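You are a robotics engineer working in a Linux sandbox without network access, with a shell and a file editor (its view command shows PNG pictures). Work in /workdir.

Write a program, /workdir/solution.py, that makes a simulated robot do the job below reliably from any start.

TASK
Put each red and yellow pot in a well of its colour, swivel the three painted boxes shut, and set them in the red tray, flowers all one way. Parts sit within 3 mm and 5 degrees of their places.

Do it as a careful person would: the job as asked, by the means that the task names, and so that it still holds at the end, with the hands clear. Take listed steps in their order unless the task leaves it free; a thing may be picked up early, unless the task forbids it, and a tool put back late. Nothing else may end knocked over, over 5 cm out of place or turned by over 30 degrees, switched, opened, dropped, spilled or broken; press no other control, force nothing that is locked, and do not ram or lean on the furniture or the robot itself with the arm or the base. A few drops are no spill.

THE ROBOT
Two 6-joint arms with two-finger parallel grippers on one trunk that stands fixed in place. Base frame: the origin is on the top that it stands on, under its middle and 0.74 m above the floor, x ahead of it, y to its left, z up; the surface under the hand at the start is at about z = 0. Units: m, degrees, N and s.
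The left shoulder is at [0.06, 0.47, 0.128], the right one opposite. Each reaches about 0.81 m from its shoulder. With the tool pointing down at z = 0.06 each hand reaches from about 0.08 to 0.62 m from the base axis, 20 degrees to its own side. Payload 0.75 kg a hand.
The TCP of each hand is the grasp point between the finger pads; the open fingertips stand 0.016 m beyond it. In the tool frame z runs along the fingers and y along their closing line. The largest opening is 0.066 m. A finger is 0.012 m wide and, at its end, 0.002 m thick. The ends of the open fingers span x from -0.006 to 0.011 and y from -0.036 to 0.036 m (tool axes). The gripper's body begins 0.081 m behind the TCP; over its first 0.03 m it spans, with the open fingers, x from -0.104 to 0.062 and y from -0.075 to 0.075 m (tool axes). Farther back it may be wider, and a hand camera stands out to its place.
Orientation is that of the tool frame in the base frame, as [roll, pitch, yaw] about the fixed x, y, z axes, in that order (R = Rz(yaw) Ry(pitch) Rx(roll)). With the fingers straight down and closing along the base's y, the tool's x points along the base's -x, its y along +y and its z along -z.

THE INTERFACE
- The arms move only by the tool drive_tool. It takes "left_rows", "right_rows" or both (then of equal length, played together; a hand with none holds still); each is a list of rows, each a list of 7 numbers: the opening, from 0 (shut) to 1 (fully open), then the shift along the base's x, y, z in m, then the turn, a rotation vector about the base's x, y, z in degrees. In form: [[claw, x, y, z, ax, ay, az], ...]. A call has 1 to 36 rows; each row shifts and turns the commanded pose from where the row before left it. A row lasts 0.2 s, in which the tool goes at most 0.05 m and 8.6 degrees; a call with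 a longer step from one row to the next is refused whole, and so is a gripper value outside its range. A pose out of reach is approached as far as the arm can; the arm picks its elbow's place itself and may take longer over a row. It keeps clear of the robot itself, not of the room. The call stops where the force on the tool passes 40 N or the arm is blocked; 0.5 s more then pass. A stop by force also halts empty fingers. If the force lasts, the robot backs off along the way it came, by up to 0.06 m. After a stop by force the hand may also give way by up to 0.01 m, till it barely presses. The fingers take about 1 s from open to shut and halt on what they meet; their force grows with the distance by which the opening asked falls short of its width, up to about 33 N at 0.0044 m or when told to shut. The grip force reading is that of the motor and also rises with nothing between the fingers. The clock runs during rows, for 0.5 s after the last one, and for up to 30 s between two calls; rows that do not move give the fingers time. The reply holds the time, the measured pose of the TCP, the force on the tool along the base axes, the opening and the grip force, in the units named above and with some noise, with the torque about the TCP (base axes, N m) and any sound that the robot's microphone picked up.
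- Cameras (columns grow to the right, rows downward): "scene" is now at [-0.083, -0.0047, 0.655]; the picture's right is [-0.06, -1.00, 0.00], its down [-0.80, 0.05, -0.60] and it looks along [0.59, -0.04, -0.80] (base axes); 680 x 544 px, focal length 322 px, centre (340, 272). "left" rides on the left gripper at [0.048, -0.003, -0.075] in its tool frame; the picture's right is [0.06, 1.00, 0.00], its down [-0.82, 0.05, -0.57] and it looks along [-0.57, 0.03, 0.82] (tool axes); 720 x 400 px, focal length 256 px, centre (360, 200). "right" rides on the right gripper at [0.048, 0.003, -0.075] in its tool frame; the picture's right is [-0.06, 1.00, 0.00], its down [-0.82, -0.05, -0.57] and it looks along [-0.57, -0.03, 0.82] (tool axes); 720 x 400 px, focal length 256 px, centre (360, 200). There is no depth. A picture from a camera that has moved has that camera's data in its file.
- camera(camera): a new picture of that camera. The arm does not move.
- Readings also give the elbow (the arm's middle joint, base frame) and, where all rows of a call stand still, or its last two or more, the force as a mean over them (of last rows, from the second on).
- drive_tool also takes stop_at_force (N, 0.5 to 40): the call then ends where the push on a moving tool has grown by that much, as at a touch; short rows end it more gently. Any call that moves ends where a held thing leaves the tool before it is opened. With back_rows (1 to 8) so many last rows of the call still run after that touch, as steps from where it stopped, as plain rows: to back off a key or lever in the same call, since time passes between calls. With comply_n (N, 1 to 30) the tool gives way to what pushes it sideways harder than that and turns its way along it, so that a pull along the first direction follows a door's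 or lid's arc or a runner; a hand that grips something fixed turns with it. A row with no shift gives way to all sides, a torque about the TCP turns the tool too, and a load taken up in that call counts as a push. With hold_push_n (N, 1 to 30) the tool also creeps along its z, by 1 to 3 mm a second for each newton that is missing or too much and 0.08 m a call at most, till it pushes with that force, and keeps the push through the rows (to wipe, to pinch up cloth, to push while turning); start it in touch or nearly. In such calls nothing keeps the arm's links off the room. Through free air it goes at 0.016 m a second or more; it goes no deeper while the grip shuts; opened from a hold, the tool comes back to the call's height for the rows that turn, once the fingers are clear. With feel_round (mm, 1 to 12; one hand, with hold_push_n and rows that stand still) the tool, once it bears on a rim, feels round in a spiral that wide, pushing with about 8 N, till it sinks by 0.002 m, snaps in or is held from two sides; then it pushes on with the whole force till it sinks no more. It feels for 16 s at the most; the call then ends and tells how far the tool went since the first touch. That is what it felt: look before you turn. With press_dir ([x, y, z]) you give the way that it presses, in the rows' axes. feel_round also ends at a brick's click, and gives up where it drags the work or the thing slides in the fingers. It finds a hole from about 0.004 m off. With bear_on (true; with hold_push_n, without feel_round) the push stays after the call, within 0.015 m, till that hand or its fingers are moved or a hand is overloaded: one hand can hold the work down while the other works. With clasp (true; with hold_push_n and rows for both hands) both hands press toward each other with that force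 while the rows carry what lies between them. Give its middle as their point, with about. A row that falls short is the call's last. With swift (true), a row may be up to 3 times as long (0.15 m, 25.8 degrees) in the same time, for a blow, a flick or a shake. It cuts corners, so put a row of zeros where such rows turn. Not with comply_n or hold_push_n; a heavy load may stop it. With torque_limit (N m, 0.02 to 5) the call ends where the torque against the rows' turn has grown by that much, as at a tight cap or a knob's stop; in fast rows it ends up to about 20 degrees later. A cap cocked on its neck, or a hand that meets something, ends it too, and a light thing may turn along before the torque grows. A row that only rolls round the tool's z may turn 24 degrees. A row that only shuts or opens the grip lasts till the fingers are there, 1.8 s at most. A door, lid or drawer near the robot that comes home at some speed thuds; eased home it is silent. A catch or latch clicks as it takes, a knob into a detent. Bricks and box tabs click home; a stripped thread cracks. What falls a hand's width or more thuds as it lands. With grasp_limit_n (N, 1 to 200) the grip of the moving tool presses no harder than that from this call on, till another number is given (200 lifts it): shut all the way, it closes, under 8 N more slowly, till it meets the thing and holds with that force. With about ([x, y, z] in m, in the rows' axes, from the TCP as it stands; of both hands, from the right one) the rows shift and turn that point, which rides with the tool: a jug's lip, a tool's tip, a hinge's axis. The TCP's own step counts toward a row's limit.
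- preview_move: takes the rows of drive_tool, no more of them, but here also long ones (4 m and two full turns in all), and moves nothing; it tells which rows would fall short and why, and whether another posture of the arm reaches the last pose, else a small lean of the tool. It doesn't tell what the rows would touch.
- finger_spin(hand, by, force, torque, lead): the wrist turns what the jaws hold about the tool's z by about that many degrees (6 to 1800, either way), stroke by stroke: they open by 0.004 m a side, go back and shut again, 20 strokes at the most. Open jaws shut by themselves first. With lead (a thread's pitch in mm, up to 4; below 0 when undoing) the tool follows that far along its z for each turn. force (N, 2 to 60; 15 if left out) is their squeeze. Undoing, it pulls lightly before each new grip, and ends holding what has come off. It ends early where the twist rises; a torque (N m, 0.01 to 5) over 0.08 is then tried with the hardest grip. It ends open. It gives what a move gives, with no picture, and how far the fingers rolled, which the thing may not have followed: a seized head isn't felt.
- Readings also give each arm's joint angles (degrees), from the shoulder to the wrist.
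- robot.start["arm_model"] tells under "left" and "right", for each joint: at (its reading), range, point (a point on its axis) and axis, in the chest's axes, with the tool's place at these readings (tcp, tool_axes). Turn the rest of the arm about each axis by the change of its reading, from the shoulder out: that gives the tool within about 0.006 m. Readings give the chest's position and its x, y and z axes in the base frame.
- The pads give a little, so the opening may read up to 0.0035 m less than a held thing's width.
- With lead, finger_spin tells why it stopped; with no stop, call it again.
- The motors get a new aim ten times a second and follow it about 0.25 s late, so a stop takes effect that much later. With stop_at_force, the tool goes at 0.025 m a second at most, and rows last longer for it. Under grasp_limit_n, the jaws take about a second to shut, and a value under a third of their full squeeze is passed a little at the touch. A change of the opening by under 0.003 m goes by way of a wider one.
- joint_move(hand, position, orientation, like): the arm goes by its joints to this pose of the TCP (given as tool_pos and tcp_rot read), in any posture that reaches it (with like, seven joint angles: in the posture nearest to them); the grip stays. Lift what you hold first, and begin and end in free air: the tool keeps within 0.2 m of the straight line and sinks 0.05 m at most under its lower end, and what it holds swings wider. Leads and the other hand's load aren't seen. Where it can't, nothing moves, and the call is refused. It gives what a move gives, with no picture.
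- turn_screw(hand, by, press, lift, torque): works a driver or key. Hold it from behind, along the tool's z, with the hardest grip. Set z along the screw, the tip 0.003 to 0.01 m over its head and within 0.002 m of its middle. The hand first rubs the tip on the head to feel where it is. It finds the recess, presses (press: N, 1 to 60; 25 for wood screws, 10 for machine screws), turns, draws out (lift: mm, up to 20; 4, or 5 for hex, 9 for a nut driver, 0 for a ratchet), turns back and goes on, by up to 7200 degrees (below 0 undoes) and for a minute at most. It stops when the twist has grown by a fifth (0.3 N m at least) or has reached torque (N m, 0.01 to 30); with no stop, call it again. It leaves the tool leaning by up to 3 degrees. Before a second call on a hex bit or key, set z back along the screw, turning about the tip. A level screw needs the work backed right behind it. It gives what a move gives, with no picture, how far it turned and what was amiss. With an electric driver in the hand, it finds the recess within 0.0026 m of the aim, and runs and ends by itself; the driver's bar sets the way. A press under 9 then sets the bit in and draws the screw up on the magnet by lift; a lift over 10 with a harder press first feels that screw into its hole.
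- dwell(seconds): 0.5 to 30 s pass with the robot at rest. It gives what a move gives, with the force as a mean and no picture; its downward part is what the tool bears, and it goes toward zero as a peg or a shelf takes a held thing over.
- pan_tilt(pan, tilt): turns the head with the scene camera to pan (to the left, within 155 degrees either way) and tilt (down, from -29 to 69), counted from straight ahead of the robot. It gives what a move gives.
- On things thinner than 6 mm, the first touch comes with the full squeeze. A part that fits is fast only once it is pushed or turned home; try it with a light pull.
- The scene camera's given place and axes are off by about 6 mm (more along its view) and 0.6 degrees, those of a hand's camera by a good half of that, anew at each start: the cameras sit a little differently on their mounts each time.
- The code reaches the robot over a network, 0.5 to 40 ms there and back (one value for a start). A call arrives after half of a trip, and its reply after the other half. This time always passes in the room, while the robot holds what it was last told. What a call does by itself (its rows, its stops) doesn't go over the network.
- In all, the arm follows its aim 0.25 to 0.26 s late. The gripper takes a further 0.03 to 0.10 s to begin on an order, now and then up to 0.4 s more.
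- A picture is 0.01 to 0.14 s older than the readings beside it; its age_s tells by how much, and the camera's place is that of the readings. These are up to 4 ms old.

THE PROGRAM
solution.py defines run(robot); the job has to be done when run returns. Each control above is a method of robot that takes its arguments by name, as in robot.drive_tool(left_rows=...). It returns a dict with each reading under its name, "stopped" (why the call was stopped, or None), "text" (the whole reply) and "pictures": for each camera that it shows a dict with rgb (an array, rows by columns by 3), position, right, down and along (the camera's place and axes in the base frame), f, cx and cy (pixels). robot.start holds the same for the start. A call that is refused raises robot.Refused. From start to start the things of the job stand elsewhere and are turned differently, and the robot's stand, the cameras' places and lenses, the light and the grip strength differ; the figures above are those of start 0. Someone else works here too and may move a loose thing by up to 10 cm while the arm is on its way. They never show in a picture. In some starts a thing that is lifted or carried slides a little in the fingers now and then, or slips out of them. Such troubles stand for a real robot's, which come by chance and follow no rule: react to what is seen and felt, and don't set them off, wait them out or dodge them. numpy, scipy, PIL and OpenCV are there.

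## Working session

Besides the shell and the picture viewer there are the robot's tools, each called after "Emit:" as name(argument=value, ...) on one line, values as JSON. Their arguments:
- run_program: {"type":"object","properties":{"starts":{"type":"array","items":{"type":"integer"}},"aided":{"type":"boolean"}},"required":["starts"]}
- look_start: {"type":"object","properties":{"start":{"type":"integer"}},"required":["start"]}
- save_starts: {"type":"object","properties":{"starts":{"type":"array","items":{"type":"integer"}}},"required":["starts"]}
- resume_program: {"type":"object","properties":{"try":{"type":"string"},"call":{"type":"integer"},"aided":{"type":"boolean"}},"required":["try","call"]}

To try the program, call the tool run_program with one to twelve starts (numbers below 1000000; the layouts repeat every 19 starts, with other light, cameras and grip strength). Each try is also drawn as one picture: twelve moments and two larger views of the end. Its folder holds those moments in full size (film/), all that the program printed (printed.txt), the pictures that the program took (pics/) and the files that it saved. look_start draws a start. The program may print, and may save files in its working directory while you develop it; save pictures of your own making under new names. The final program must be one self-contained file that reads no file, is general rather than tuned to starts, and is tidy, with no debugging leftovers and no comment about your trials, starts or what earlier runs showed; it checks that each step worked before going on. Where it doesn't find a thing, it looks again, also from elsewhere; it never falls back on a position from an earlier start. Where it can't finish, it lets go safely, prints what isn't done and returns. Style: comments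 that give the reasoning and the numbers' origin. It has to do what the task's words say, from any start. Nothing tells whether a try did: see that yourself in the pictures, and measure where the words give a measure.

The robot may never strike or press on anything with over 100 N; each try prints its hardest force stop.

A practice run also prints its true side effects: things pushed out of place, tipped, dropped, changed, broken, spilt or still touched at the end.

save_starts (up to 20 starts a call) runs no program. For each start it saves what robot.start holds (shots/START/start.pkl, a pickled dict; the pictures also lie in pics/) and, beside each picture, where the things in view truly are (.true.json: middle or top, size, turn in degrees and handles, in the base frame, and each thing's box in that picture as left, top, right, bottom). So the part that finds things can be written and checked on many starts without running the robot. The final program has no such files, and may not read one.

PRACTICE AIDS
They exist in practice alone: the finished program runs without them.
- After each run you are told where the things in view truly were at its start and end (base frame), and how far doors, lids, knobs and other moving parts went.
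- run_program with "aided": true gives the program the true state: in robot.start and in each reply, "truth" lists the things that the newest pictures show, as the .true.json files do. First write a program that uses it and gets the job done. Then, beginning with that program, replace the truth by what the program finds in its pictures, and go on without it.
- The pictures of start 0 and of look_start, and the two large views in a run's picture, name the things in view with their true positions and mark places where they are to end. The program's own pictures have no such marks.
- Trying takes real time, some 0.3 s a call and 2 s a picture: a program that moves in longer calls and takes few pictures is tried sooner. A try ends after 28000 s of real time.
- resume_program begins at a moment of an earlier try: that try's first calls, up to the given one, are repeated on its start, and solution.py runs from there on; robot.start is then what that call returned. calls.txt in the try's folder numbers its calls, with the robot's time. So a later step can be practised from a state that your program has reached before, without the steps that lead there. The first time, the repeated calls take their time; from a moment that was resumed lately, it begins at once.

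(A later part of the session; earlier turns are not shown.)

View /workdir/v/a.png

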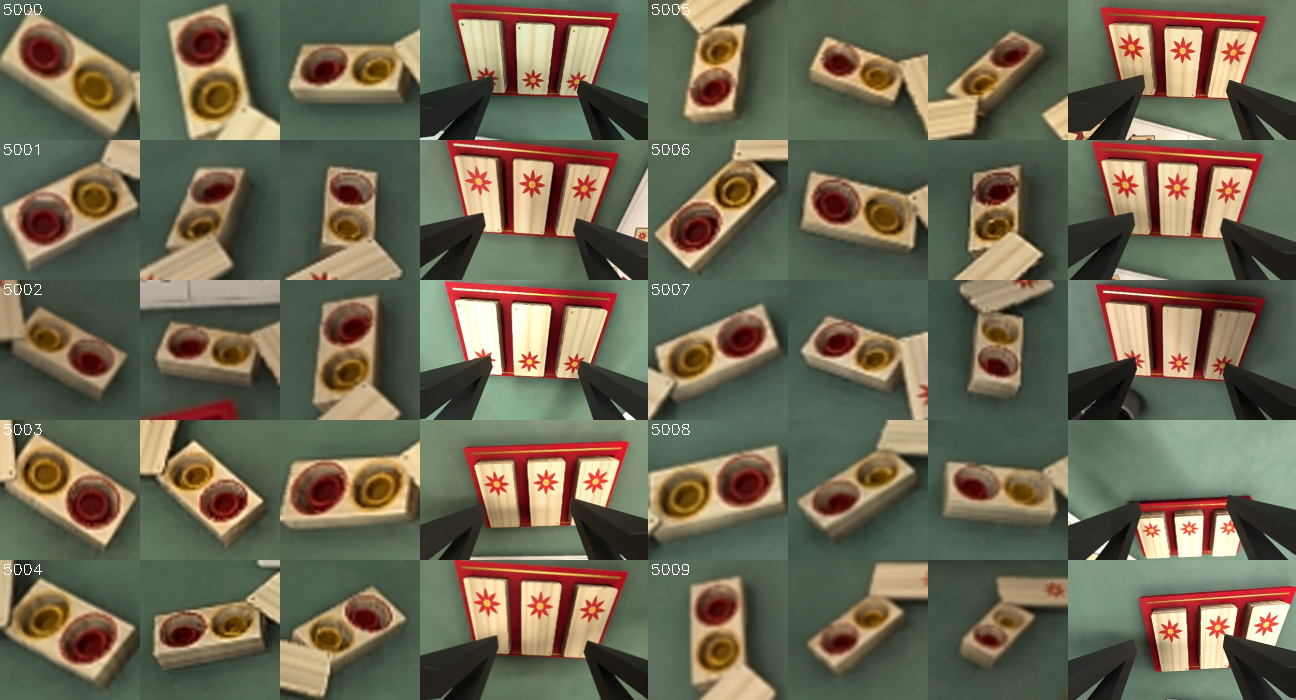

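Emit:
run_program(starts=[5010,5011,5012,5013,5014,5015,5016,5017,5018])

```text
start 5010: the program ran to its end; ended at 522 s after 288 calls; force stops 0; side effects: none; picture: runs/047_start5010/film.png
truly, at the start (base frame, m): red gift tray middle [0.367, 0.008, 0.008], turned -134.0 degrees; painted pine box middle [0.351, 0.274, 0.013], turned -165.0 degrees; yellow pot middle [0.199, -0.073, 0.009], turned 82.0 degrees; red pot middle [0.198, 0.033, 0.009], turned -113.0 degrees; painted pine box middle [0.172, 0.246, 0.013], turned -52.0 degrees; yellow pot middle [0.242, -0.243, 0.009], turned 36.0 degrees; red pot middle [0.217, -0.172, 0.009], turned 27.0 degrees; painted pine box middle [0.432, -0.226, 0.013], turned 56.0 degrees; yellow pot middle [0.317, -0.317, 0.009], turned 0.0 degrees; red pot middle [0.097, -0.258, 0.009], turned -59.0 degrees; short lamp arm middle [0.388, -0.515, 0.012], turned -88.0 degrees; green bead middle [0.293, -0.505, 0.028], turned -90.0 degrees; long lamp arm middle [0.463, -0.525, 0.012], turned -88.0 degrees; brass top nut middle [0.298, -0.43, 0.023], turned -90.0 degrees; red bead middle [0.293, -0.585, 0.02], turned -90.0 degrees; painted swivel lid middle [0.38, -0.297, 0.03], turned to 130.0 degrees (shut 0.0, open 135.0)
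truly, at the end (base frame, m): red gift tray middle [0.365, 0.007, 0.008], turned -134.0 degrees; painted pine box middle [0.413, 0.055, 0.017], turned -44.0 degrees; painted pine box middle [0.366, 0.007, 0.017], turned -44.0 degrees; painted pine box middle [0.317, -0.042, 0.017], turned -44.0 degrees; green bead middle [0.293, -0.505, 0.028], turned -90.0 degrees; brass top nut middle [0.298, -0.43, 0.023], turned -90.0 degrees; red bead middle [0.293, -0.585, 0.02], turned -90.0 degrees; short lamp arm middle [0.388, -0.515, 0.012], turned -88.0 degrees; long lamp arm middle [0.463, -0.525, 0.012], turned -88.0 degrees; marble lamp base middle [0.338, -0.75, 0.084], turned -90.0 degrees
truly, parts that move: painted swivel lid turns from 0 (shut) to 135 (open) degrees: 130 at the start, -0 to 130 on the way, -0 at the end; painted swivel lid turns from 0 (shut) to 135 (open) degrees: 130 at the start, 130 to 130 on the way, 130 at the end; painted swivel lid turns from 0 (shut) to 135 (open) degrees: 130 at the start, 130 to 130 on the way, 130 at the end; painted swivel lid turns from 0 (shut) to 135 (open) degrees: 130 at the start, 130 to 130 on the way, 130 at the end; painted swivel lid turns from 0 (shut) to 135 (open) degrees: 130 at the start, 130 to 130 on the way, 130 at the end; painted swivel lid turns from 0 (shut) to 135 (open) degrees: -0 at the start, -0 to -0 on the way, 0 at the end; painted swivel lid turns from 0 (shut) to 135 (open) degrees: -0 at the start, -0 to -0 on the way, -0 at the end; painted swivel lid turns from 0 (shut) to 135 (open) degrees: 130 at the start, 130 to 130 on the way, 130 at the end
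Setback: the red pot slipped out of the left hand
Done.

start 5011: the program ran to its end; ended at 507 s after 289 calls; force stops 0; side effects: none; picture: runs/047_start5011/film.png
truly, at the start (base frame, m): red gift tray middle [0.354, 0.074, 0.008], turned -177.0 degrees; painted pine box middle [0.313, 0.4, 0.013], turned -145.0 degrees; yellow pot middle [0.349, -0.242, 0.009], turned -94.0 degrees; red pot middle [0.473, -0.196, 0.009], turned -129.0 degrees; painted pine box middle [0.289, 0.284, 0.013], turned 161.0 degrees; yellow pot middle [0.185, 0.181, 0.009], turned 143.0 degrees; red pot middle [0.15, -0.03, 0.009], turned -31.0 degrees; painted pine box middle [0.175, -0.139, 0.013], turned 71.0 degrees; yellow pot middle [0.176, 0.064, 0.009], turned 42.0 degrees; red pot middle [0.184, -0.272, 0.009], turned -57.0 degrees; painted swivel lid middle [0.371, 0.253, 0.03], turned to 130.0 degrees (shut 0.0, open 135.0); painted swivel lid middle [0.143, -0.222, 0.03], turned to 130.0 degrees (shut 0.0, open 135.0); painted swivel lid middle [0.387, 0.448, 0.03], turned to 130.0 degrees (shut 0.0, open 135.0); gift set leaflet middle [0.628, 0.071, 0.133], turned -90.0 degrees; brass top nut middle [0.298, -0.38, 0.023], turned -90.0 degrees; green bead middle [0.293, -0.455, 0.028], turned -90.0 degrees
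truly, at the end (base frame, m): red gift tray middle [0.353, 0.075, 0.008], turned -177.0 degrees; painted pine box middle [0.286, 0.07, 0.017], turned 93.0 degrees; painted pine box middle [0.352, 0.076, 0.017], turned 93.0 degrees; painted pine box middle [0.42, 0.08, 0.017], turned 93.0 degrees; green bead middle [0.293, -0.455, 0.028], turned -90.0 degrees; red bead middle [0.293, -0.535, 0.02], turned -90.0 degrees; brass top nut middle [0.298, -0.38, 0.023], turned -90.0 degrees; short lamp arm middle [0.388, -0.465, 0.012], turned -88.0 degrees; long lamp arm middle [0.463, -0.475, 0.012], turned -88.0 degrees; marble lamp base middle [0.338, -0.7, 0.084], turned -90.0 degrees
truly, parts that move: painted swivel lid turns from 0 (shut) to 135 (open) degrees: 130 at the start, 130 to 130 on the way, 130 at the end; painted swivel lid turns from 0 (shut) to 135 (open) degrees: 130 at the start, 130 to 130 on the way, 130 at the end; painted swivel lid turns from 0 (shut) to 135 (open) degrees: 130 at the start, 130 to 130 on the way, 130 at the end; painted swivel lid turns from 0 (shut) to 135 (open) degrees: 130 at the start, -0 to 130 on the way, -0 at the end; painted swivel lid turns from 0 (shut) to 135 (open) degrees: 130 at the start, 130 to 130 on the way, 130 at the end; painted swivel lid turns from 0 (shut) to 135 (open) degrees: 130 at the start, 130 to 130 on the way, 130 at the end; painted swivel lid turns from 0 (shut) to 135 (open) degrees: -0 at the start, -0 to -0 on the way, -0 at the end; painted swivel lid turns from 0 (shut) to 135 (open) degrees: -0 at the start, -0 to -0 on the way, -0 at the end
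Done.

start 5012: the program ran to its end; ended at 536 s after 281 calls; force stops 0; side effects: none; picture: runs/047_start5012/film.png
truly, at the start (base frame, m): red gift tray middle [0.329, 0.08, 0.008], turned 176.0 degrees; painted pine box middle [0.102, 0.276, 0.013], turned -18.0 degrees; yellow pot middle [0.08, 0.161, 0.009], turned -154.0 degrees; red pot middle [0.322, 0.199, 0.009], turned 99.0 degrees; painted pine box middle [0.259, 0.318, 0.013], turned -109.0 degrees; yellow pot middle [0.29, -0.086, 0.009], turned 101.0 degrees; red pot middle [0.204, -0.09, 0.009], turned -54.0 degrees; painted pine box middle [0.332, -0.177, 0.013], turned 98.0 degrees; yellow pot middle [0.244, -0.186, 0.009], turned -124.0 degrees; red pot middle [0.072, -0.063, 0.009], turned -149.0 degrees; long lamp arm middle [0.413, -0.425, 0.012], turned -88.0 degrees; short lamp arm middle [0.338, -0.415, 0.012], turned -88.0 degrees; red bead middle [0.243, -0.485, 0.02], turned -90.0 degrees; green bead middle [0.243, -0.405, 0.028], turned -90.0 degrees; painted swivel lid middle [0.342, -0.265, 0.03], turned to 130.0 degrees (shut 0.0, open 135.0); brass top nut middle [0.248, -0.33, 0.023], turned -90.0 degrees
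truly, at the end (base frame, m): red gift tray middle [0.329, 0.08, 0.008], turned 177.0 degrees; painted pine box middle [0.398, 0.075, 0.017], turned 86.0 degrees; painted pine box middle [0.329, 0.08, 0.017], turned 87.0 degrees; painted pine box middle [0.261, 0.085, 0.017], turned 87.0 degrees; red bead middle [0.243, -0.485, 0.02], turned -90.0 degrees; green bead middle [0.243, -0.405, 0.028], turned -90.0 degrees; short lamp arm middle [0.338, -0.415, 0.012], turned -88.0 degrees; brass top nut middle [0.248, -0.33, 0.023], turned -90.0 degrees; marble lamp base middle [0.288, -0.65, 0.084], turned -90.0 degrees; long lamp arm middle [0.413, -0.425, 0.012], turned -88.0 degrees; lamp tree leaflet middle [0.585, -0.65, 0.133], turned -90.0 degrees; painted swivel lid middle [0.261, 0.085, 0.034], turned to 0.0 degrees (shut 0.0, open 135.0); gift set leaflet middle [0.559, 0.187, 0.133], turned -91.0 degrees
truly, parts that move: painted swivel lid turns from 0 (shut) to 135 (open) degrees: 130 at the start, -0 to 130 on the way, 0 at the end; painted swivel lid turns from 0 (shut) to 135 (open) degrees: 130 at the start, 130 to 130 on the way, 130 at the end; painted swivel lid turns from 0 (shut) to 135 (open) degrees: 130 at the start, 130 to 130 on the way, 130 at the end; painted swivel lid turns from 0 (shut) to 135 (open) degrees: 130 at the start, 130 to 130 on the way, 130 at the end; painted swivel lid turns from 0 (shut) to 135 (open) degrees: 130 at the start, 130 to 130 on the way, 130 at the end; painted swivel lid turns from 0 (shut) to 135 (open) degrees: 130 at the start, 130 to 130 on the way, 130 at the end; painted swivel lid turns from 0 (shut) to 135 (open) degrees: 13.3 at the start, -0 to 13.3 on the way, 0 at the end; painted swivel lid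 turns from 0 (shut) to 135 (open) degrees: -0 at the start, -0 to -0 on the way, -0 at the end
Setback: the yellow pot slipped out of the left hand
Done.

start 5013: the program ran to its end; ended at 485 s after 281 calls; force stops 0; side effects: none; picture: runs/047_start5013/film.png
truly, at the start (base frame, m): red gift tray middle [0.346, 0.064, 0.008], turned -92.0 degrees; painted pine box middle [0.258, 0.306, 0.013], turned -13.0 degrees; yellow pot middle [0.468, -0.111, 0.009], turned 109.0 degrees; red pot middle [0.24, 0.031, 0.009], turned -93.0 degrees; painted pine box middle [0.434, 0.29, 0.013], turned -161.0 degrees; yellow pot middle [0.141, 0.084, 0.009], turned -47.0 degrees; red pot middle [0.265, -0.286, 0.009], turned 155.0 degrees; painted pine box middle [0.374, -0.155, 0.013], turned 116.0 degrees; yellow pot middle [0.215, -0.032, 0.009], turned 15.0 degrees; red pot middle [0.277, -0.104, 0.009], turned -169.0 degrees; painted swivel lid middle [0.411, -0.236, 0.03], turned to 130.0 degrees (shut 0.0, open 135.0); brass top nut middle [0.298, -0.43, 0.023], turned -90.0 degrees; gift set leaflet middle [0.622, 0.026, 0.133], turned -87.0 degrees; painted swivel lid middle [0.173, 0.328, 0.03], turned to 130.0 degrees (shut 0.0, open 135.0); painted swivel lid middle [0.518, 0.317, 0.03], turned to 130.0 degrees (shut 0.0, open 135.0); green bead middle [0.293, -0.505, 0.028], turned -90.0 degrees
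truly, at the end (base frame, m): red gift tray middle [0.346, 0.059, 0.008], turned -91.0 degrees; painted pine box middle [0.347, 0.128, 0.017], turned 179.0 degrees; painted pine box middle [0.346, 0.059, 0.017], turned 179.0 degrees; painted pine box middle [0.345, -0.007, 0.017], turned 179.0 degrees; green bead middle [0.293, -0.505, 0.028], turned -90.0 degrees; brass top nut middle [0.298, -0.43, 0.023], turned -90.0 degrees; red bead middle [0.293, -0.585, 0.02], turned -90.0 degrees; short lamp arm middle [0.388, -0.515, 0.012], turned -88.0 degrees; long lamp arm middle [0.463, -0.525, 0.012], turned -88.0 degrees; marble lamp base middle [0.338, -0.75, 0.084], turned -90.0 degrees; painted swivel lid middle [0.347, 0.128, 0.034], turned to 0.0 degrees (shut 0.0, open 135.0)
truly, parts that move: painted swivel lid turns from 0 (shut) to 135 (open) degrees: 130 at the start, 130 to 130 on the way, 130 at the end; painted swivel lid turns from 0 (shut) to 135 (open) degrees: 130 at the start, 130 to 130 on the way, 130 at the end; painted swivel lid turns from 0 (shut) to 135 (open) degrees: 130 at the start, 130 to 130 on the way, 130 at the end; painted swivel lid turns from 0 (shut) to 135 (open) degrees: 130 at the start, 0 to 130 on the way, 0 at the end; painted swivel lid turns from 0 (shut) to 135 (open) degrees: 130 at the start, 130 to 130 on the way, 130 at the end; painted swivel lid turns from 0 (shut) to 135 (open) degrees: 130 at the start, 130 to 130 on the way, 130 at the end; painted swivel lid turns from 0 (shut) to 135 (open) degrees: -0 at the start, -0 to -0 on the way, 0 at the end; painted swivel lid turns from 0 (shut) to 135 (open) degrees: -0 at the start, -0 to -0 on the way, 0 at the end
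Done.

start 5014: the program ran to its end; ended at 519 s after 281 calls; force stops 0; side effects: none; picture: runs/047_start5014/film.png
truly, at the start (base frame, m): red gift tray middle [0.39, 0.185, 0.008], turned -75.0 degrees; painted pine box middle [0.227, 0.449, 0.013], turned 127.0 degrees; yellow pot middle [0.214, 0.09, 0.009], turned -62.0 degrees; red pot middle [0.416, -0.07, 0.009], turned 60.0 degrees; painted pine box middle [0.453, 0.414, 0.013], turned 64.0 degrees; yellow pot middle [0.401, 0.026, 0.009], turned 176.0 degrees; red pot middle [0.088, -0.036, 0.009], turned 107.0 degrees; painted pine box middle [0.259, -0.039, 0.013], turned 103.0 degrees; yellow pot middle [0.374, -0.258, 0.009], turned 50.0 degrees; red pot middle [0.296, -0.19, 0.009], turned 161.0 degrees; painted swivel lid middle [0.412, 0.336, 0.03], turned to 130.0 degrees (shut 0.0, open 135.0); painted swivel lid middle [0.278, 0.377, 0.03], turned to 130.0 degrees (shut 0.0, open 135.0); painted swivel lid middle [0.276, -0.125, 0.03], turned to 130.0 degrees (shut 0.0, open 135.0); gift set leaflet middle [0.607, 0.032, 0.133], turned -94.0 degrees; brass top nut middle [0.298, -0.33, 0.023], turned -90.0 degrees; green bead middle [0.293, -0.405, 0.028], turned -90.0 degrees
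truly, at the end (base frame, m): red gift tray middle [0.389, 0.185, 0.008], turned -75.0 degrees; painted pine box middle [0.372, 0.25, 0.017], turned -165.0 degrees; painted pine box middle [0.406, 0.12, 0.017], turned -166.0 degrees; painted pine box middle [0.39, 0.186, 0.017], turned -165.0 degrees; red bead middle [0.293, -0.485, 0.02], turned -90.0 degrees; green bead middle [0.293, -0.405, 0.028], turned -90.0 degrees; brass top nut middle [0.298, -0.33, 0.023], turned -90.0 degrees; short lamp arm middle [0.388, -0.415, 0.012], turned -88.0 degrees; marble lamp base middle [0.338, -0.65, 0.084], turned -90.0 degrees; long lamp arm middle [0.463, -0.425, 0.012], turned -88.0 degrees; painted swivel lid middle [0.372, 0.25, 0.034], turned to 0.0 degrees (shut 0.0, open 135.0); painted swivel lid middle [0.39, 0.186, 0.034], turned to 0.0 degrees (shut 0.0, open 135.0); lamp tree leaflet middle [0.635, -0.65, 0.133], turned -90.0 degrees; painted swivel lid middle [0.406, 0.12, 0.034], turned to 0.0 degrees (shut 0.0, open 135.0)
truly, parts that move: painted swivel lid turns from 0 (shut) to 135 (open) degrees: 130 at the start, 130 to 130 on the way, 130 at the end; painted swivel lid turns from 0 (shut) to 135 (open) degrees: 130 at the start, 130 to 130 on the way, 130 at the end; painted swivel lid turns from 0 (shut) to 135 (open) degrees: 130 at the start, 130 to 130 on the way, 130 at the end; painted swivel lid turns from 0 (shut) to 135 (open) degrees: 130 at the start, -0 to 130 on the way, 0 at the end; painted swivel lid turns from 0 (shut) to 135 (open) degrees: 130.1 at the start, 130.1 to 130.1 on the way, 130.1 at the end; painted swivel lid turns from 0 (shut) to 135 (open) degrees: -0 at the start, -0 to -0 on the way, -0 at the end; painted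 swivel lid turns from 0 (shut) to 135 (open) degrees: 130.2 at the start, 130.2 to 130.2 on the way, 130.2 at the end; painted swivel lid turns from 0 (shut) to 135 (open) degrees: 130.2 at the start, 130.2 to 130.2 on the way, 130.2 at the end
Done.

start 5015: the program ran to its end; ended at 540 s after 301 calls; force stops 0; side effects: none; picture: runs/047_start5015/film.png
truly, at the start (base frame, m): red gift tray middle [0.19, 0.031, 0.008], turned 61.0 degrees; painted pine box middle [0.181, 0.226, 0.013], turned -47.0 degrees; yellow pot middle [0.153, -0.253, 0.009], turned -133.0 degrees; red pot middle [0.275, -0.254, 0.009], turned -119.0 degrees; painted pine box middle [0.33, 0.325, 0.013], turned 93.0 degrees; yellow pot middle [0.227, -0.154, 0.009], turned -12.0 degrees; red pot middle [0.405, 0.052, 0.009], turned 92.0 degrees; painted pine box middle [0.358, -0.159, 0.013], turned 105.0 degrees; yellow pot middle [0.094, -0.211, 0.009], turned 167.0 degrees; red pot middle [0.354, -0.379, 0.009], turned -141.0 degrees; painted swivel lid middle [0.331, 0.236, 0.03], turned to 130.0 degrees (shut 0.0, open 135.0); painted swivel lid middle [0.378, -0.246, 0.03], turned to 130.0 degrees (shut 0.0, open 135.0); gift set leaflet middle [0.568, -0.08, 0.133], turned -87.0 degrees; painted swivel lid middle [0.122, 0.292, 0.03], turned to 130.0 degrees (shut 0.0, open 135.0); brass top nut middle [0.248, -0.43, 0.023], turned -90.0 degrees; green bead middle [0.243, -0.505, 0.028], turned -90.0 degrees
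truly, at the end (base frame, m): red gift tray middle [0.192, 0.029, 0.008], turned 61.0 degrees; painted pine box middle [0.192, 0.028, 0.017], turned -29.0 degrees; painted pine box middle [0.225, 0.088, 0.017], turned -28.0 degrees; painted pine box middle [0.16, -0.03, 0.017], turned -29.0 degrees; green bead middle [0.243, -0.505, 0.028], turned -90.0 degrees; brass top nut middle [0.248, -0.43, 0.023], turned -90.0 degrees; short lamp arm middle [0.338, -0.515, 0.012], turned -88.0 degrees; red bead middle [0.243, -0.585, 0.02], turned -90.0 degrees; long lamp arm middle [0.413, -0.525, 0.012], turned -88.0 degrees; marble lamp base middle [0.288, -0.75, 0.084], turned -90.0 degrees; painted swivel lid middle [0.225, 0.088, 0.034], turned to 0.0 degrees (shut 0.0, open 135.0); lamp tree leaflet middle [0.585, -0.75, 0.133], turned -90.0 degrees
truly, parts that move: painted swivel lid turns from 0 (shut) to 135 (open) degrees: 130 at the start, 130 to 130 on the way, 130 at the end; painted swivel lid turns from 0 (shut) to 135 (open) degrees: 130 at the start, 130 to 130 on the way, 130 at the end; painted swivel lid turns from 0 (shut) to 135 (open) degrees: 130 at the start, 130 to 130 on the way, 130 at the end; painted swivel lid turns from 0 (shut) to 135 (open) degrees: 130 at the start, 0 to 130 on the way, 0 at the end; painted swivel lid turns from 0 (shut) to 135 (open) degrees: 129.9 at the start, 129.9 to 129.9 on the way, 129.9 at the end; painted swivel lid turns from 0 (shut) to 135 (open) degrees: 129.9 at the start, 129.9 to 129.9 on the way, 129.9 at the end; painted swivel lid turns from 0 (shut) to 135 (open) degrees: -0 at the start, -0 to -0 on the way, -0 at the end; painted swivel lid turns from 0 (shut) to 135 (open) degrees: -0 at the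 start, -0 to -0 on the way, 0 at the end
Setback: the red pot is not where it was
Done.

start 5016: the program ran to its end; ended at 531 s after 295 calls; force stops 0; side effects: none; picture: runs/047_start5016/film.png
truly, at the start (base frame, m): red gift tray middle [0.321, -0.085, 0.008], turned -119.0 degrees; painted pine box middle [0.268, 0.161, 0.013], turned -129.0 degrees; yellow pot middle [0.116, 0.043, 0.009], turned 46.0 degrees; red pot middle [0.508, -0.279, 0.009], turned -60.0 degrees; painted pine box middle [0.476, 0.278, 0.013], turned -54.0 degrees; yellow pot middle [0.136, -0.166, 0.009], turned 91.0 degrees; red pot middle [0.478, -0.083, 0.009], turned 12.0 degrees; painted pine box middle [0.423, -0.309, 0.013], turned -97.0 degrees; yellow pot middle [0.199, -0.25, 0.009], turned 159.0 degrees; red pot middle [0.342, -0.299, 0.009], turned -63.0 degrees; painted swivel lid middle [0.326, 0.228, 0.03], turned to 130.0 degrees (shut 0.0, open 135.0); painted swivel lid middle [0.436, -0.222, 0.03], turned to 130.0 degrees (shut 0.0, open 135.0); painted swivel lid middle [0.426, 0.352, 0.03], turned to 130.0 degrees (shut 0.0, open 135.0); gift set leaflet middle [0.621, -0.008, 0.133], turned -89.0 degrees; brass top nut middle [0.298, -0.43, 0.023], turned -90.0 degrees; green bead middle [0.293, -0.505, 0.028], turned -90.0 degrees
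truly, at the end (base frame, m): red gift tray middle [0.32, -0.085, 0.008], turned -119.0 degrees; painted pine box middle [0.353, -0.026, 0.017], turned 151.0 degrees; painted pine box middle [0.287, -0.143, 0.017], turned 151.0 degrees; painted pine box middle [0.32, -0.084, 0.017], turned 151.0 degrees; green bead middle [0.293, -0.505, 0.028], turned -90.0 degrees; brass top nut middle [0.298, -0.43, 0.023], turned -90.0 degrees; red bead middle [0.293, -0.585, 0.02], turned -90.0 degrees; short lamp arm middle [0.388, -0.515, 0.012], turned -88.0 degrees; long lamp arm middle [0.463, -0.525, 0.012], turned -88.0 degrees; marble lamp base middle [0.338, -0.75, 0.084], turned -90.0 degrees; painted swivel lid middle [0.287, -0.143, 0.034], turned to 0.1 degrees (shut 0.0, open 135.0); painted swivel lid middle [0.32, -0.084, 0.034], turned to 0.0 degrees (shut 0.0, open 135.0)
truly, parts that move: painted swivel lid turns from 0 (shut) to 135 (open) degrees: 130 at the start, 130 to 130 on the way, 130 at the end; painted swivel lid turns from 0 (shut) to 135 (open) degrees: 130 at the start, 130 to 130 on the way, 130 at the end; painted swivel lid turns from 0 (shut) to 135 (open) degrees: 130 at the start, 130 to 130 on the way, 130 at the end; painted swivel lid turns from 0 (shut) to 135 (open) degrees: 130 at the start, 0 to 130 on the way, 0 at the end; painted swivel lid turns from 0 (shut) to 135 (open) degrees: 129.8 at the start, 129.8 to 129.8 on the way, 129.8 at the end; painted swivel lid turns from 0 (shut) to 135 (open) degrees: 130 at the start, 130 to 130 on the way, 130 at the end; painted swivel lid turns from 0 (shut) to 135 (open) degrees: 130 at the start, 130 to 130 on the way, 130 at the end; painted swivel lid turns from 0 (shut) to 135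 (open) degrees: 5 at the start, 5 to 5 on the way, 5 at the end
Setback: the box is not turned as expected
Done.

start 5017: the program ran to its end; ended at 534 s after 299 calls; force stops 0; side effects: none; picture: runs/047_start5017/film.png
truly, at the start (base frame, m): red gift tray middle [0.35, 0.225, 0.008], turned -91.0 degrees; painted pine box middle [0.084, 0.176, 0.013], turned -71.0 degrees; yellow pot middle [0.11, -0.266, 0.009], turned 53.0 degrees; red pot middle [0.372, -0.001, 0.009], turned 60.0 degrees; painted pine box middle [0.208, 0.329, 0.013], turned -118.0 degrees; yellow pot middle [0.2, 0.123, 0.009], turned -24.0 degrees; red pot middle [0.148, -0.008, 0.009], turned -137.0 degrees; painted pine box middle [0.377, -0.23, 0.013], turned 155.0 degrees; yellow pot middle [0.177, -0.113, 0.009], turned 99.0 degrees; red pot middle [0.275, -0.158, 0.009], turned -102.0 degrees; painted swivel lid middle [0.457, -0.269, 0.03], turned to 130.0 degrees (shut 0.0, open 135.0); gift set leaflet middle [0.559, 0.141, 0.133], turned -91.0 degrees; brass top nut middle [0.248, -0.33, 0.023], turned -90.0 degrees; painted swivel lid middle [0.252, 0.406, 0.03], turned to 130.0 degrees (shut 0.0, open 135.0); painted swivel lid middle [0.058, 0.26, 0.03], turned to 130.0 degrees (shut 0.0, open 135.0); green bead middle [0.243, -0.405, 0.028], turned -90.0 degrees
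truly, at the end (base frame, m): red gift tray middle [0.35, 0.227, 0.008], turned -91.0 degrees; painted pine box middle [0.35, 0.227, 0.017], turned -1.0 degrees; painted pine box middle [0.352, 0.295, 0.017], turned -1.0 degrees; painted pine box middle [0.349, 0.158, 0.017], turned -1.0 degrees; red bead middle [0.243, -0.485, 0.02], turned -90.0 degrees; green bead middle [0.243, -0.405, 0.028], turned -90.0 degrees; short lamp arm middle [0.338, -0.415, 0.012], turned -88.0 degrees; brass top nut middle [0.248, -0.33, 0.023], turned -90.0 degrees; long lamp arm middle [0.413, -0.425, 0.012], turned -88.0 degrees; painted swivel lid middle [0.352, 0.295, 0.034], turned to 0.0 degrees (shut 0.0, open 135.0); marble lamp base middle [0.288, -0.65, 0.084], turned -90.0 degrees; painted swivel lid middle [0.35, 0.227, 0.034], turned to 0.0 degrees (shut 0.0, open 135.0); lamp tree leaflet middle [0.585, -0.65, 0.133], turned -90.0 degrees; painted swivel lid middle [0.349, 0.158, 0.034], turned to 0.1 degrees (shut 0.0, open 135.0)
truly, parts that move: painted swivel lid turns from 0 (shut) to 135 (open) degrees: 130 at the start, 130 to 130 on the way, 130 at the end; painted swivel lid turns from 0 (shut) to 135 (open) degrees: 130 at the start, 130 to 130 on the way, 130 at the end; painted swivel lid turns from 0 (shut) to 135 (open) degrees: 130 at the start, 130 to 130 on the way, 130 at the end; painted swivel lid turns from 0 (shut) to 135 (open) degrees: 130 at the start, -0 to 130 on the way, 129.4 at the end; painted swivel lid turns from 0 (shut) to 135 (open) degrees: 129.9 at the start, 129.9 to 129.9 on the way, 129.9 at the end; painted swivel lid turns from 0 (shut) to 135 (open) degrees: 130 at the start, 130 to 130 on the way, 130 at the end; painted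 swivel lid turns from 0 (shut) to 135 (open) degrees: 129.4 at the start, 129.4 to 129.4 on the way, 129.4 at the end; painted swivel lid turns from 0 (shut) to 135 (open) degrees: -0 at the start, -0 to -0 on the way, 0 at the end
Done.

start 5018: the program ran to its end; ended at 497 s after 267 calls; force stops 0; side effects: none; picture: runs/047_start5018/film.png
truly, at the start (base frame, m): red gift tray middle [0.307, 0.034, 0.008], turned -89.0 degrees; painted pine box middle [0.179, 0.211, 0.013], turned -92.0 degrees; yellow pot middle [0.227, -0.363, 0.009], turned -24.0 degrees; red pot middle [0.313, -0.132, 0.009], turned -106.0 degrees; painted pine box middle [0.489, 0.29, 0.013], turned -135.0 degrees; yellow pot middle [0.185, -0.02, 0.009], turned 177.0 degrees; red pot middle [0.413, -0.021, 0.009], turned 57.0 degrees; painted pine box middle [0.158, -0.284, 0.013], turned 6.0 degrees; yellow pot middle [0.089, -0.089, 0.009], turned 69.0 degrees; red pot middle [0.374, -0.315, 0.009], turned 28.0 degrees; gift set leaflet middle [0.559, -0.011, 0.133], turned -89.0 degrees; painted swivel lid middle [0.185, 0.3, 0.03], turned to 130.0 degrees (shut 0.0, open 135.0); brass top nut middle [0.248, -0.43, 0.023], turned -90.0 degrees; painted swivel lid middle [0.07, -0.29, 0.03], turned to 130.0 degrees (shut 0.0, open 135.0); green bead middle [0.243, -0.505, 0.028], turned -90.0 degrees; short lamp arm middle [0.338, -0.515, 0.012], turned -88.0 degrees
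truly, at the end (base frame, m): red gift tray middle [0.306, 0.035, 0.008], turned -89.0 degrees; painted pine box middle [0.305, 0.102, 0.017], turned -180.0 degrees; painted pine box middle [0.305, 0.035, 0.017], turned -179.0 degrees; painted pine box middle [0.307, -0.032, 0.017], turned -179.0 degrees; green bead middle [0.243, -0.505, 0.028], turned -90.0 degrees; brass top nut middle [0.248, -0.43, 0.023], turned -90.0 degrees; red bead middle [0.243, -0.585, 0.02], turned -90.0 degrees; short lamp arm middle [0.338, -0.515, 0.012], turned -88.0 degrees; long lamp arm middle [0.413, -0.525, 0.012], turned -88.0 degrees; marble lamp base middle [0.288, -0.75, 0.084], turned -90.0 degrees; painted swivel lid middle [0.305, 0.102, 0.034], turned to 0.0 degrees (shut 0.0, open 135.0); lamp tree leaflet middle [0.585, -0.75, 0.133], turned -90.0 degrees
truly, parts that move: painted swivel lid turns from 0 (shut) to 135 (open) degrees: 130 at the start, 130 to 130 on the way, 130 at the end; painted swivel lid turns from 0 (shut) to 135 (open) degrees: 130 at the start, 130 to 130 on the way, 130 at the end; painted swivel lid turns from 0 (shut) to 135 (open) degrees: 130 at the start, -0 to 130 on the way, 0 at the end; painted swivel lid turns from 0 (shut) to 135 (open) degrees: 130 at the start, 130 to 130 on the way, 130 at the end; painted swivel lid turns from 0 (shut) to 135 (open) degrees: -0 at the start, -0 to -0 on the way, -0 at the end; painted swivel lid turns from 0 (shut) to 135 (open) degrees: 7 at the start, 7 to 7 on the way, 7 at the end; painted swivel lid turns from 0 (shut) to 135 (open) degrees: -0 at the start, -0 to -0 on the way, 0 at the end; painted swivel lid turns from 0 (shut) to 135 (open) degrees: 130 at the start, 130 to 130 on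 the way, 130 at the end
Done.
```

```bash
cd /workdir/runs; python3 ../dev/verify_final.py 047*; for d in 046* 047*; do echo "$d: $(tr '\n' '|' < $d/printed.txt)"; done; md5sum /workdir/solution.py
```

```text
046_start5000: Setback: the box slipped out of the left hand|Done.|
046_start5001: Setback: the box is not where it was|Done.|
046_start5002: Setback: the yellow pot is not where it was|Done.|
046_start5003: Done.|
046_start5004: Setback: the yellow pot is not where it was|Done.|
046_start5005: Done.|
046_start5006: Done.|
046_start5007: Done.|
046_start5008: Done.|
046_start5009: Setback: the yellow pot slipped out of the right hand|Done.|
047_start5010: Setback: the red pot slipped out of the left hand|Done.|
047_start5011: Done.|
047_start5012: Setback: the yellow pot slipped out of the left hand|Done.|
047_start5013: Done.|
047_start5014: Done.|
047_start5015: Setback: the red pot is not where it was|Done.|
047_start5016: Setback: the box is not turned as expected|Done.|
047_start5017: Done.|
047_start5018: Done.|
06b3c6d336c8d859e583401cccd8a97c  /workdir/solution.py
```

View /workdir/runs/047_start5017/film.png

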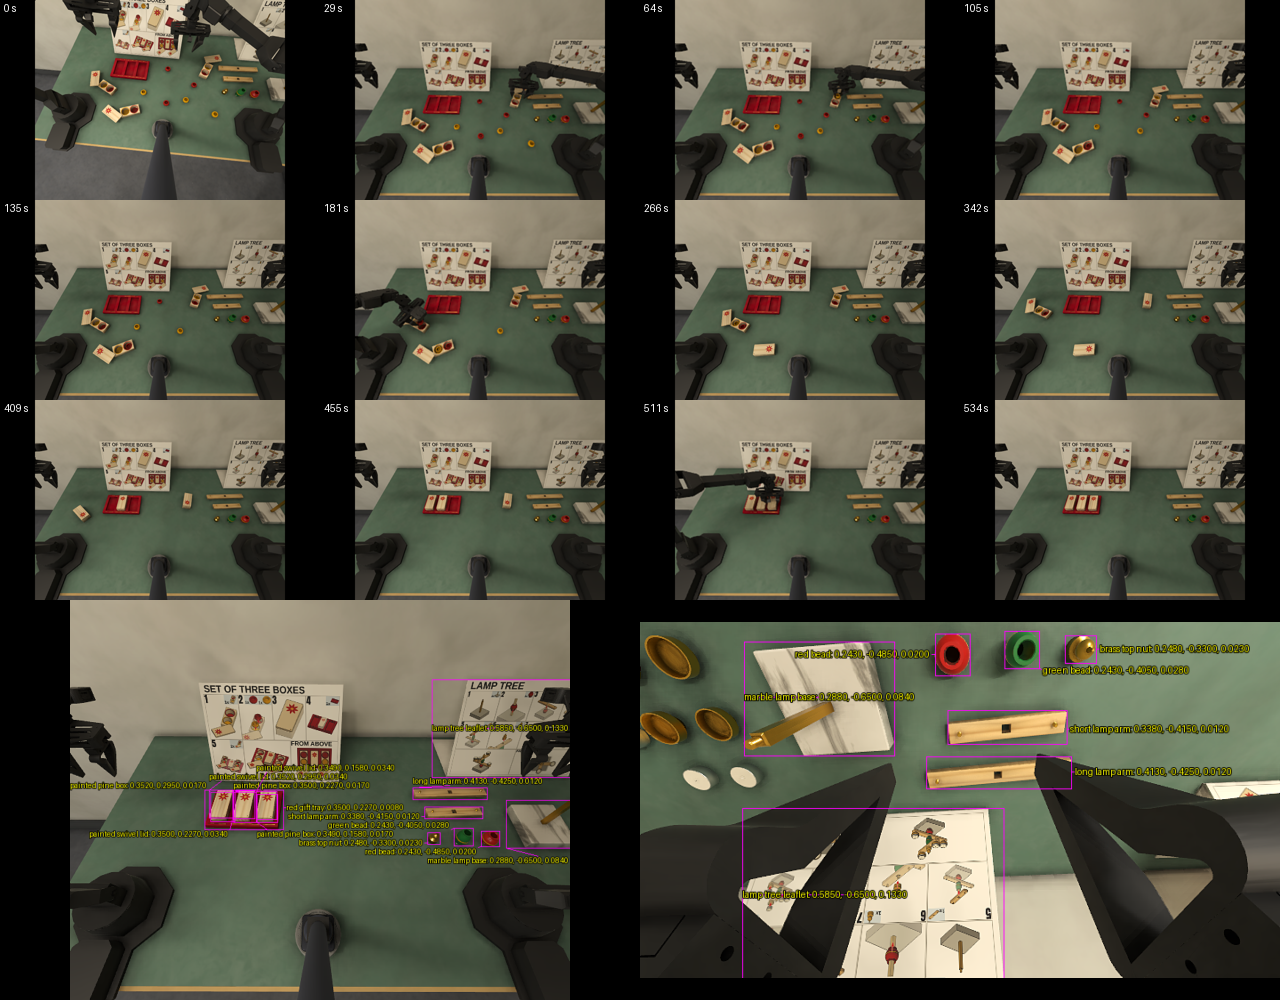

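View /workdir/v/a.png

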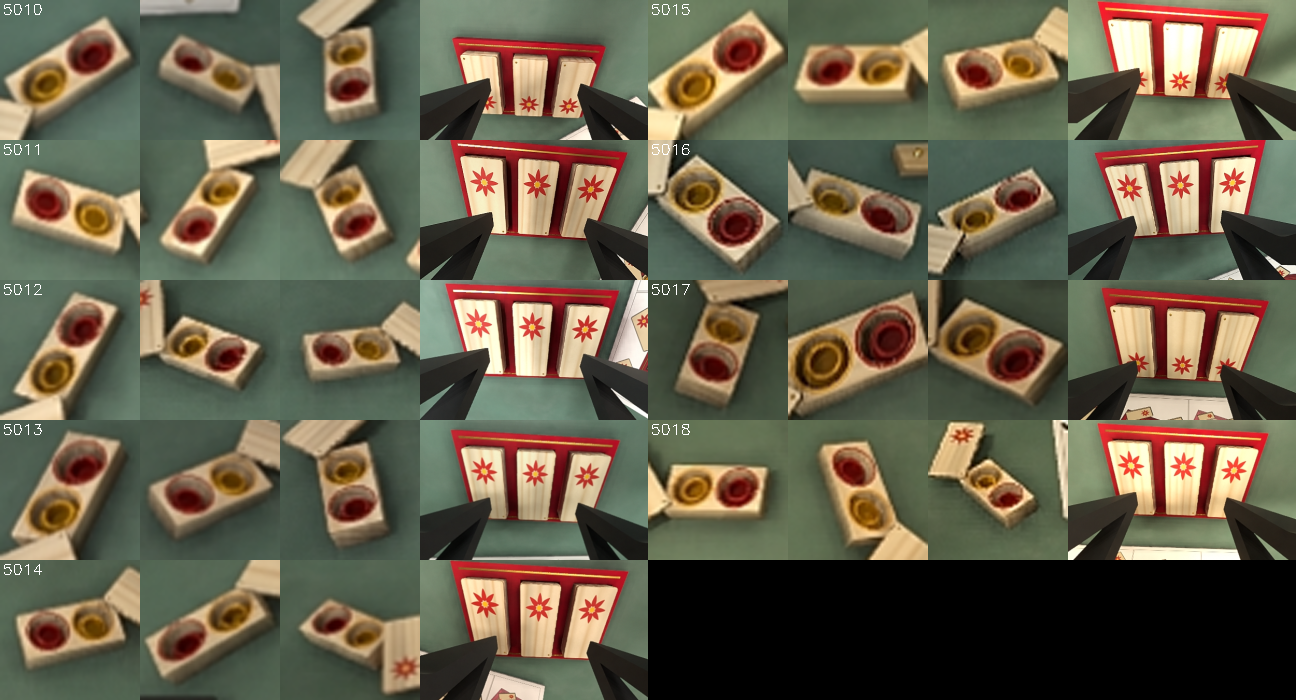

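```bash
cd /workdir; grep -n "open(\|import \|truth\|start[0-9]\|trial" solution.py | head -20; sed -n 1,45p solution.py; tail -60 solution.py
```

```text
11:import contextlib
12:import copy
13:import functools
14:import itertools
16:import cv2
17:import numpy as np
18:from scipy.linalg import block_diag
19:from scipy.ndimage import map_coordinates
20:from scipy.spatial.transform import Rotation
"""Fills three swivel-lid boxes with red and yellow pots, shuts them, and sets them in the tray, flowers one way.

The job runs in rounds. Both arms draw back, the scene camera surveys the table, and the planner picks one step:
a pot into a well, a lid shut, a box into a pocket, or something carried aside to make room or to hand it over.
Since every round starts from a new picture, a thing that was moved or dropped is simply found again.

The scene camera is good to a centimetre or two and the joint readings to a few millimetres, while a pocket leaves
1.3 mm. So each step is guided and checked by the hand's own camera: the parts' edges are fitted to its picture,
and the same fits teach the errors of the arm's readings. Units are metres and radians unless a name says otherwise.
"""
import contextlib
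import copy
import functools
import itertools

import cv2
import numpy as np
from scipy.linalg import block_diag
from scipy.ndimage import map_coordinates
from scipy.spatial.transform import Rotation


# ---- Rotations and kinematics ----

UP = np.array([0.0, 0.0, 1.0])


def unit(v):
    return np.asarray(v, float) / np.linalg.norm(v)


def rotvec(R):
    return Rotation.from_matrix(R).as_rotvec()


def turn(vector):
    return Rotation.from_rotvec(vector).as_matrix()


def rz(angle):
    c, s = np.cos(angle), np.sin(angle)
    return np.array([[c, -s, 0.0], [s, c, 0.0], [0.0, 0.0, 1.0]])


def wrap(angle):
            return self.pot_step() or self.uncover_step()
        if not all(box.shut for box in table.boxes):
            return self.lid_step()
        return self.tray_step()

    def search_anew(self):
        self.hunts = 0
        self.table.searched[:] = False

    def look_elsewhere(self):
        """Something is not found, or no way to it: turn the head, and look into the wells and corners again."""
        self.looks += 1
        self.robot.pan_tilt(**HEAD_POSES[self.looks % len(HEAD_POSES)])
        self.search_anew()
        if any(self.table.wanted(colour) for colour in WELL_X):
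            for box in self.table.boxes:
                box.checked = False

    def note_setback(self, trouble):
        print("Setback:", trouble)
        if self.bound_for:
            arm = self.bound_for[0]
            arm.setbacks += 1
            self.planner.snags.append(self.bound_for)
            if self.origin and not arm.load:        # what it had taken may now lie anywhere near
                self.table.mishaps.append(arm.pose()[0] * [1, 1, 0])
                self.search_anew()

    def work(self):
        """Round after round, until nothing is left to do or nothing helps."""
        least, idle = np.inf, 0
        self.robot.pan_tilt(**HEAD_POSES[0])
        while idle < PATIENCE + 3:      # the last rounds serve only to let go and draw back
            idle += 1
            try:
                self.draw_back()
                self.survey()
                left = sum(count for count, _ in self.undone())
                if left < least:
                    least, idle, self.looks = left, 0, 0
                    for arm in self.arms:
                        arm.setbacks = 0
                if idle >= PATIENCE or self.looks >= 2 * len(HEAD_POSES):
                    return
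                step = self.next_step()
                if step:
                    step[0](*step[1:])
                elif left:
                    self.look_elsewhere()
                else:
                    return
            except Exception as trouble:    # whatever it was, the next round sets the load down and looks afresh
                self.note_setback(trouble)


def run(robot):
    job = Job(robot)
    job.work()
    undone = ["%d %s" % item for item in job.undone()]
    print("Not done: " + "; ".join(undone) if undone else "Done.")
```

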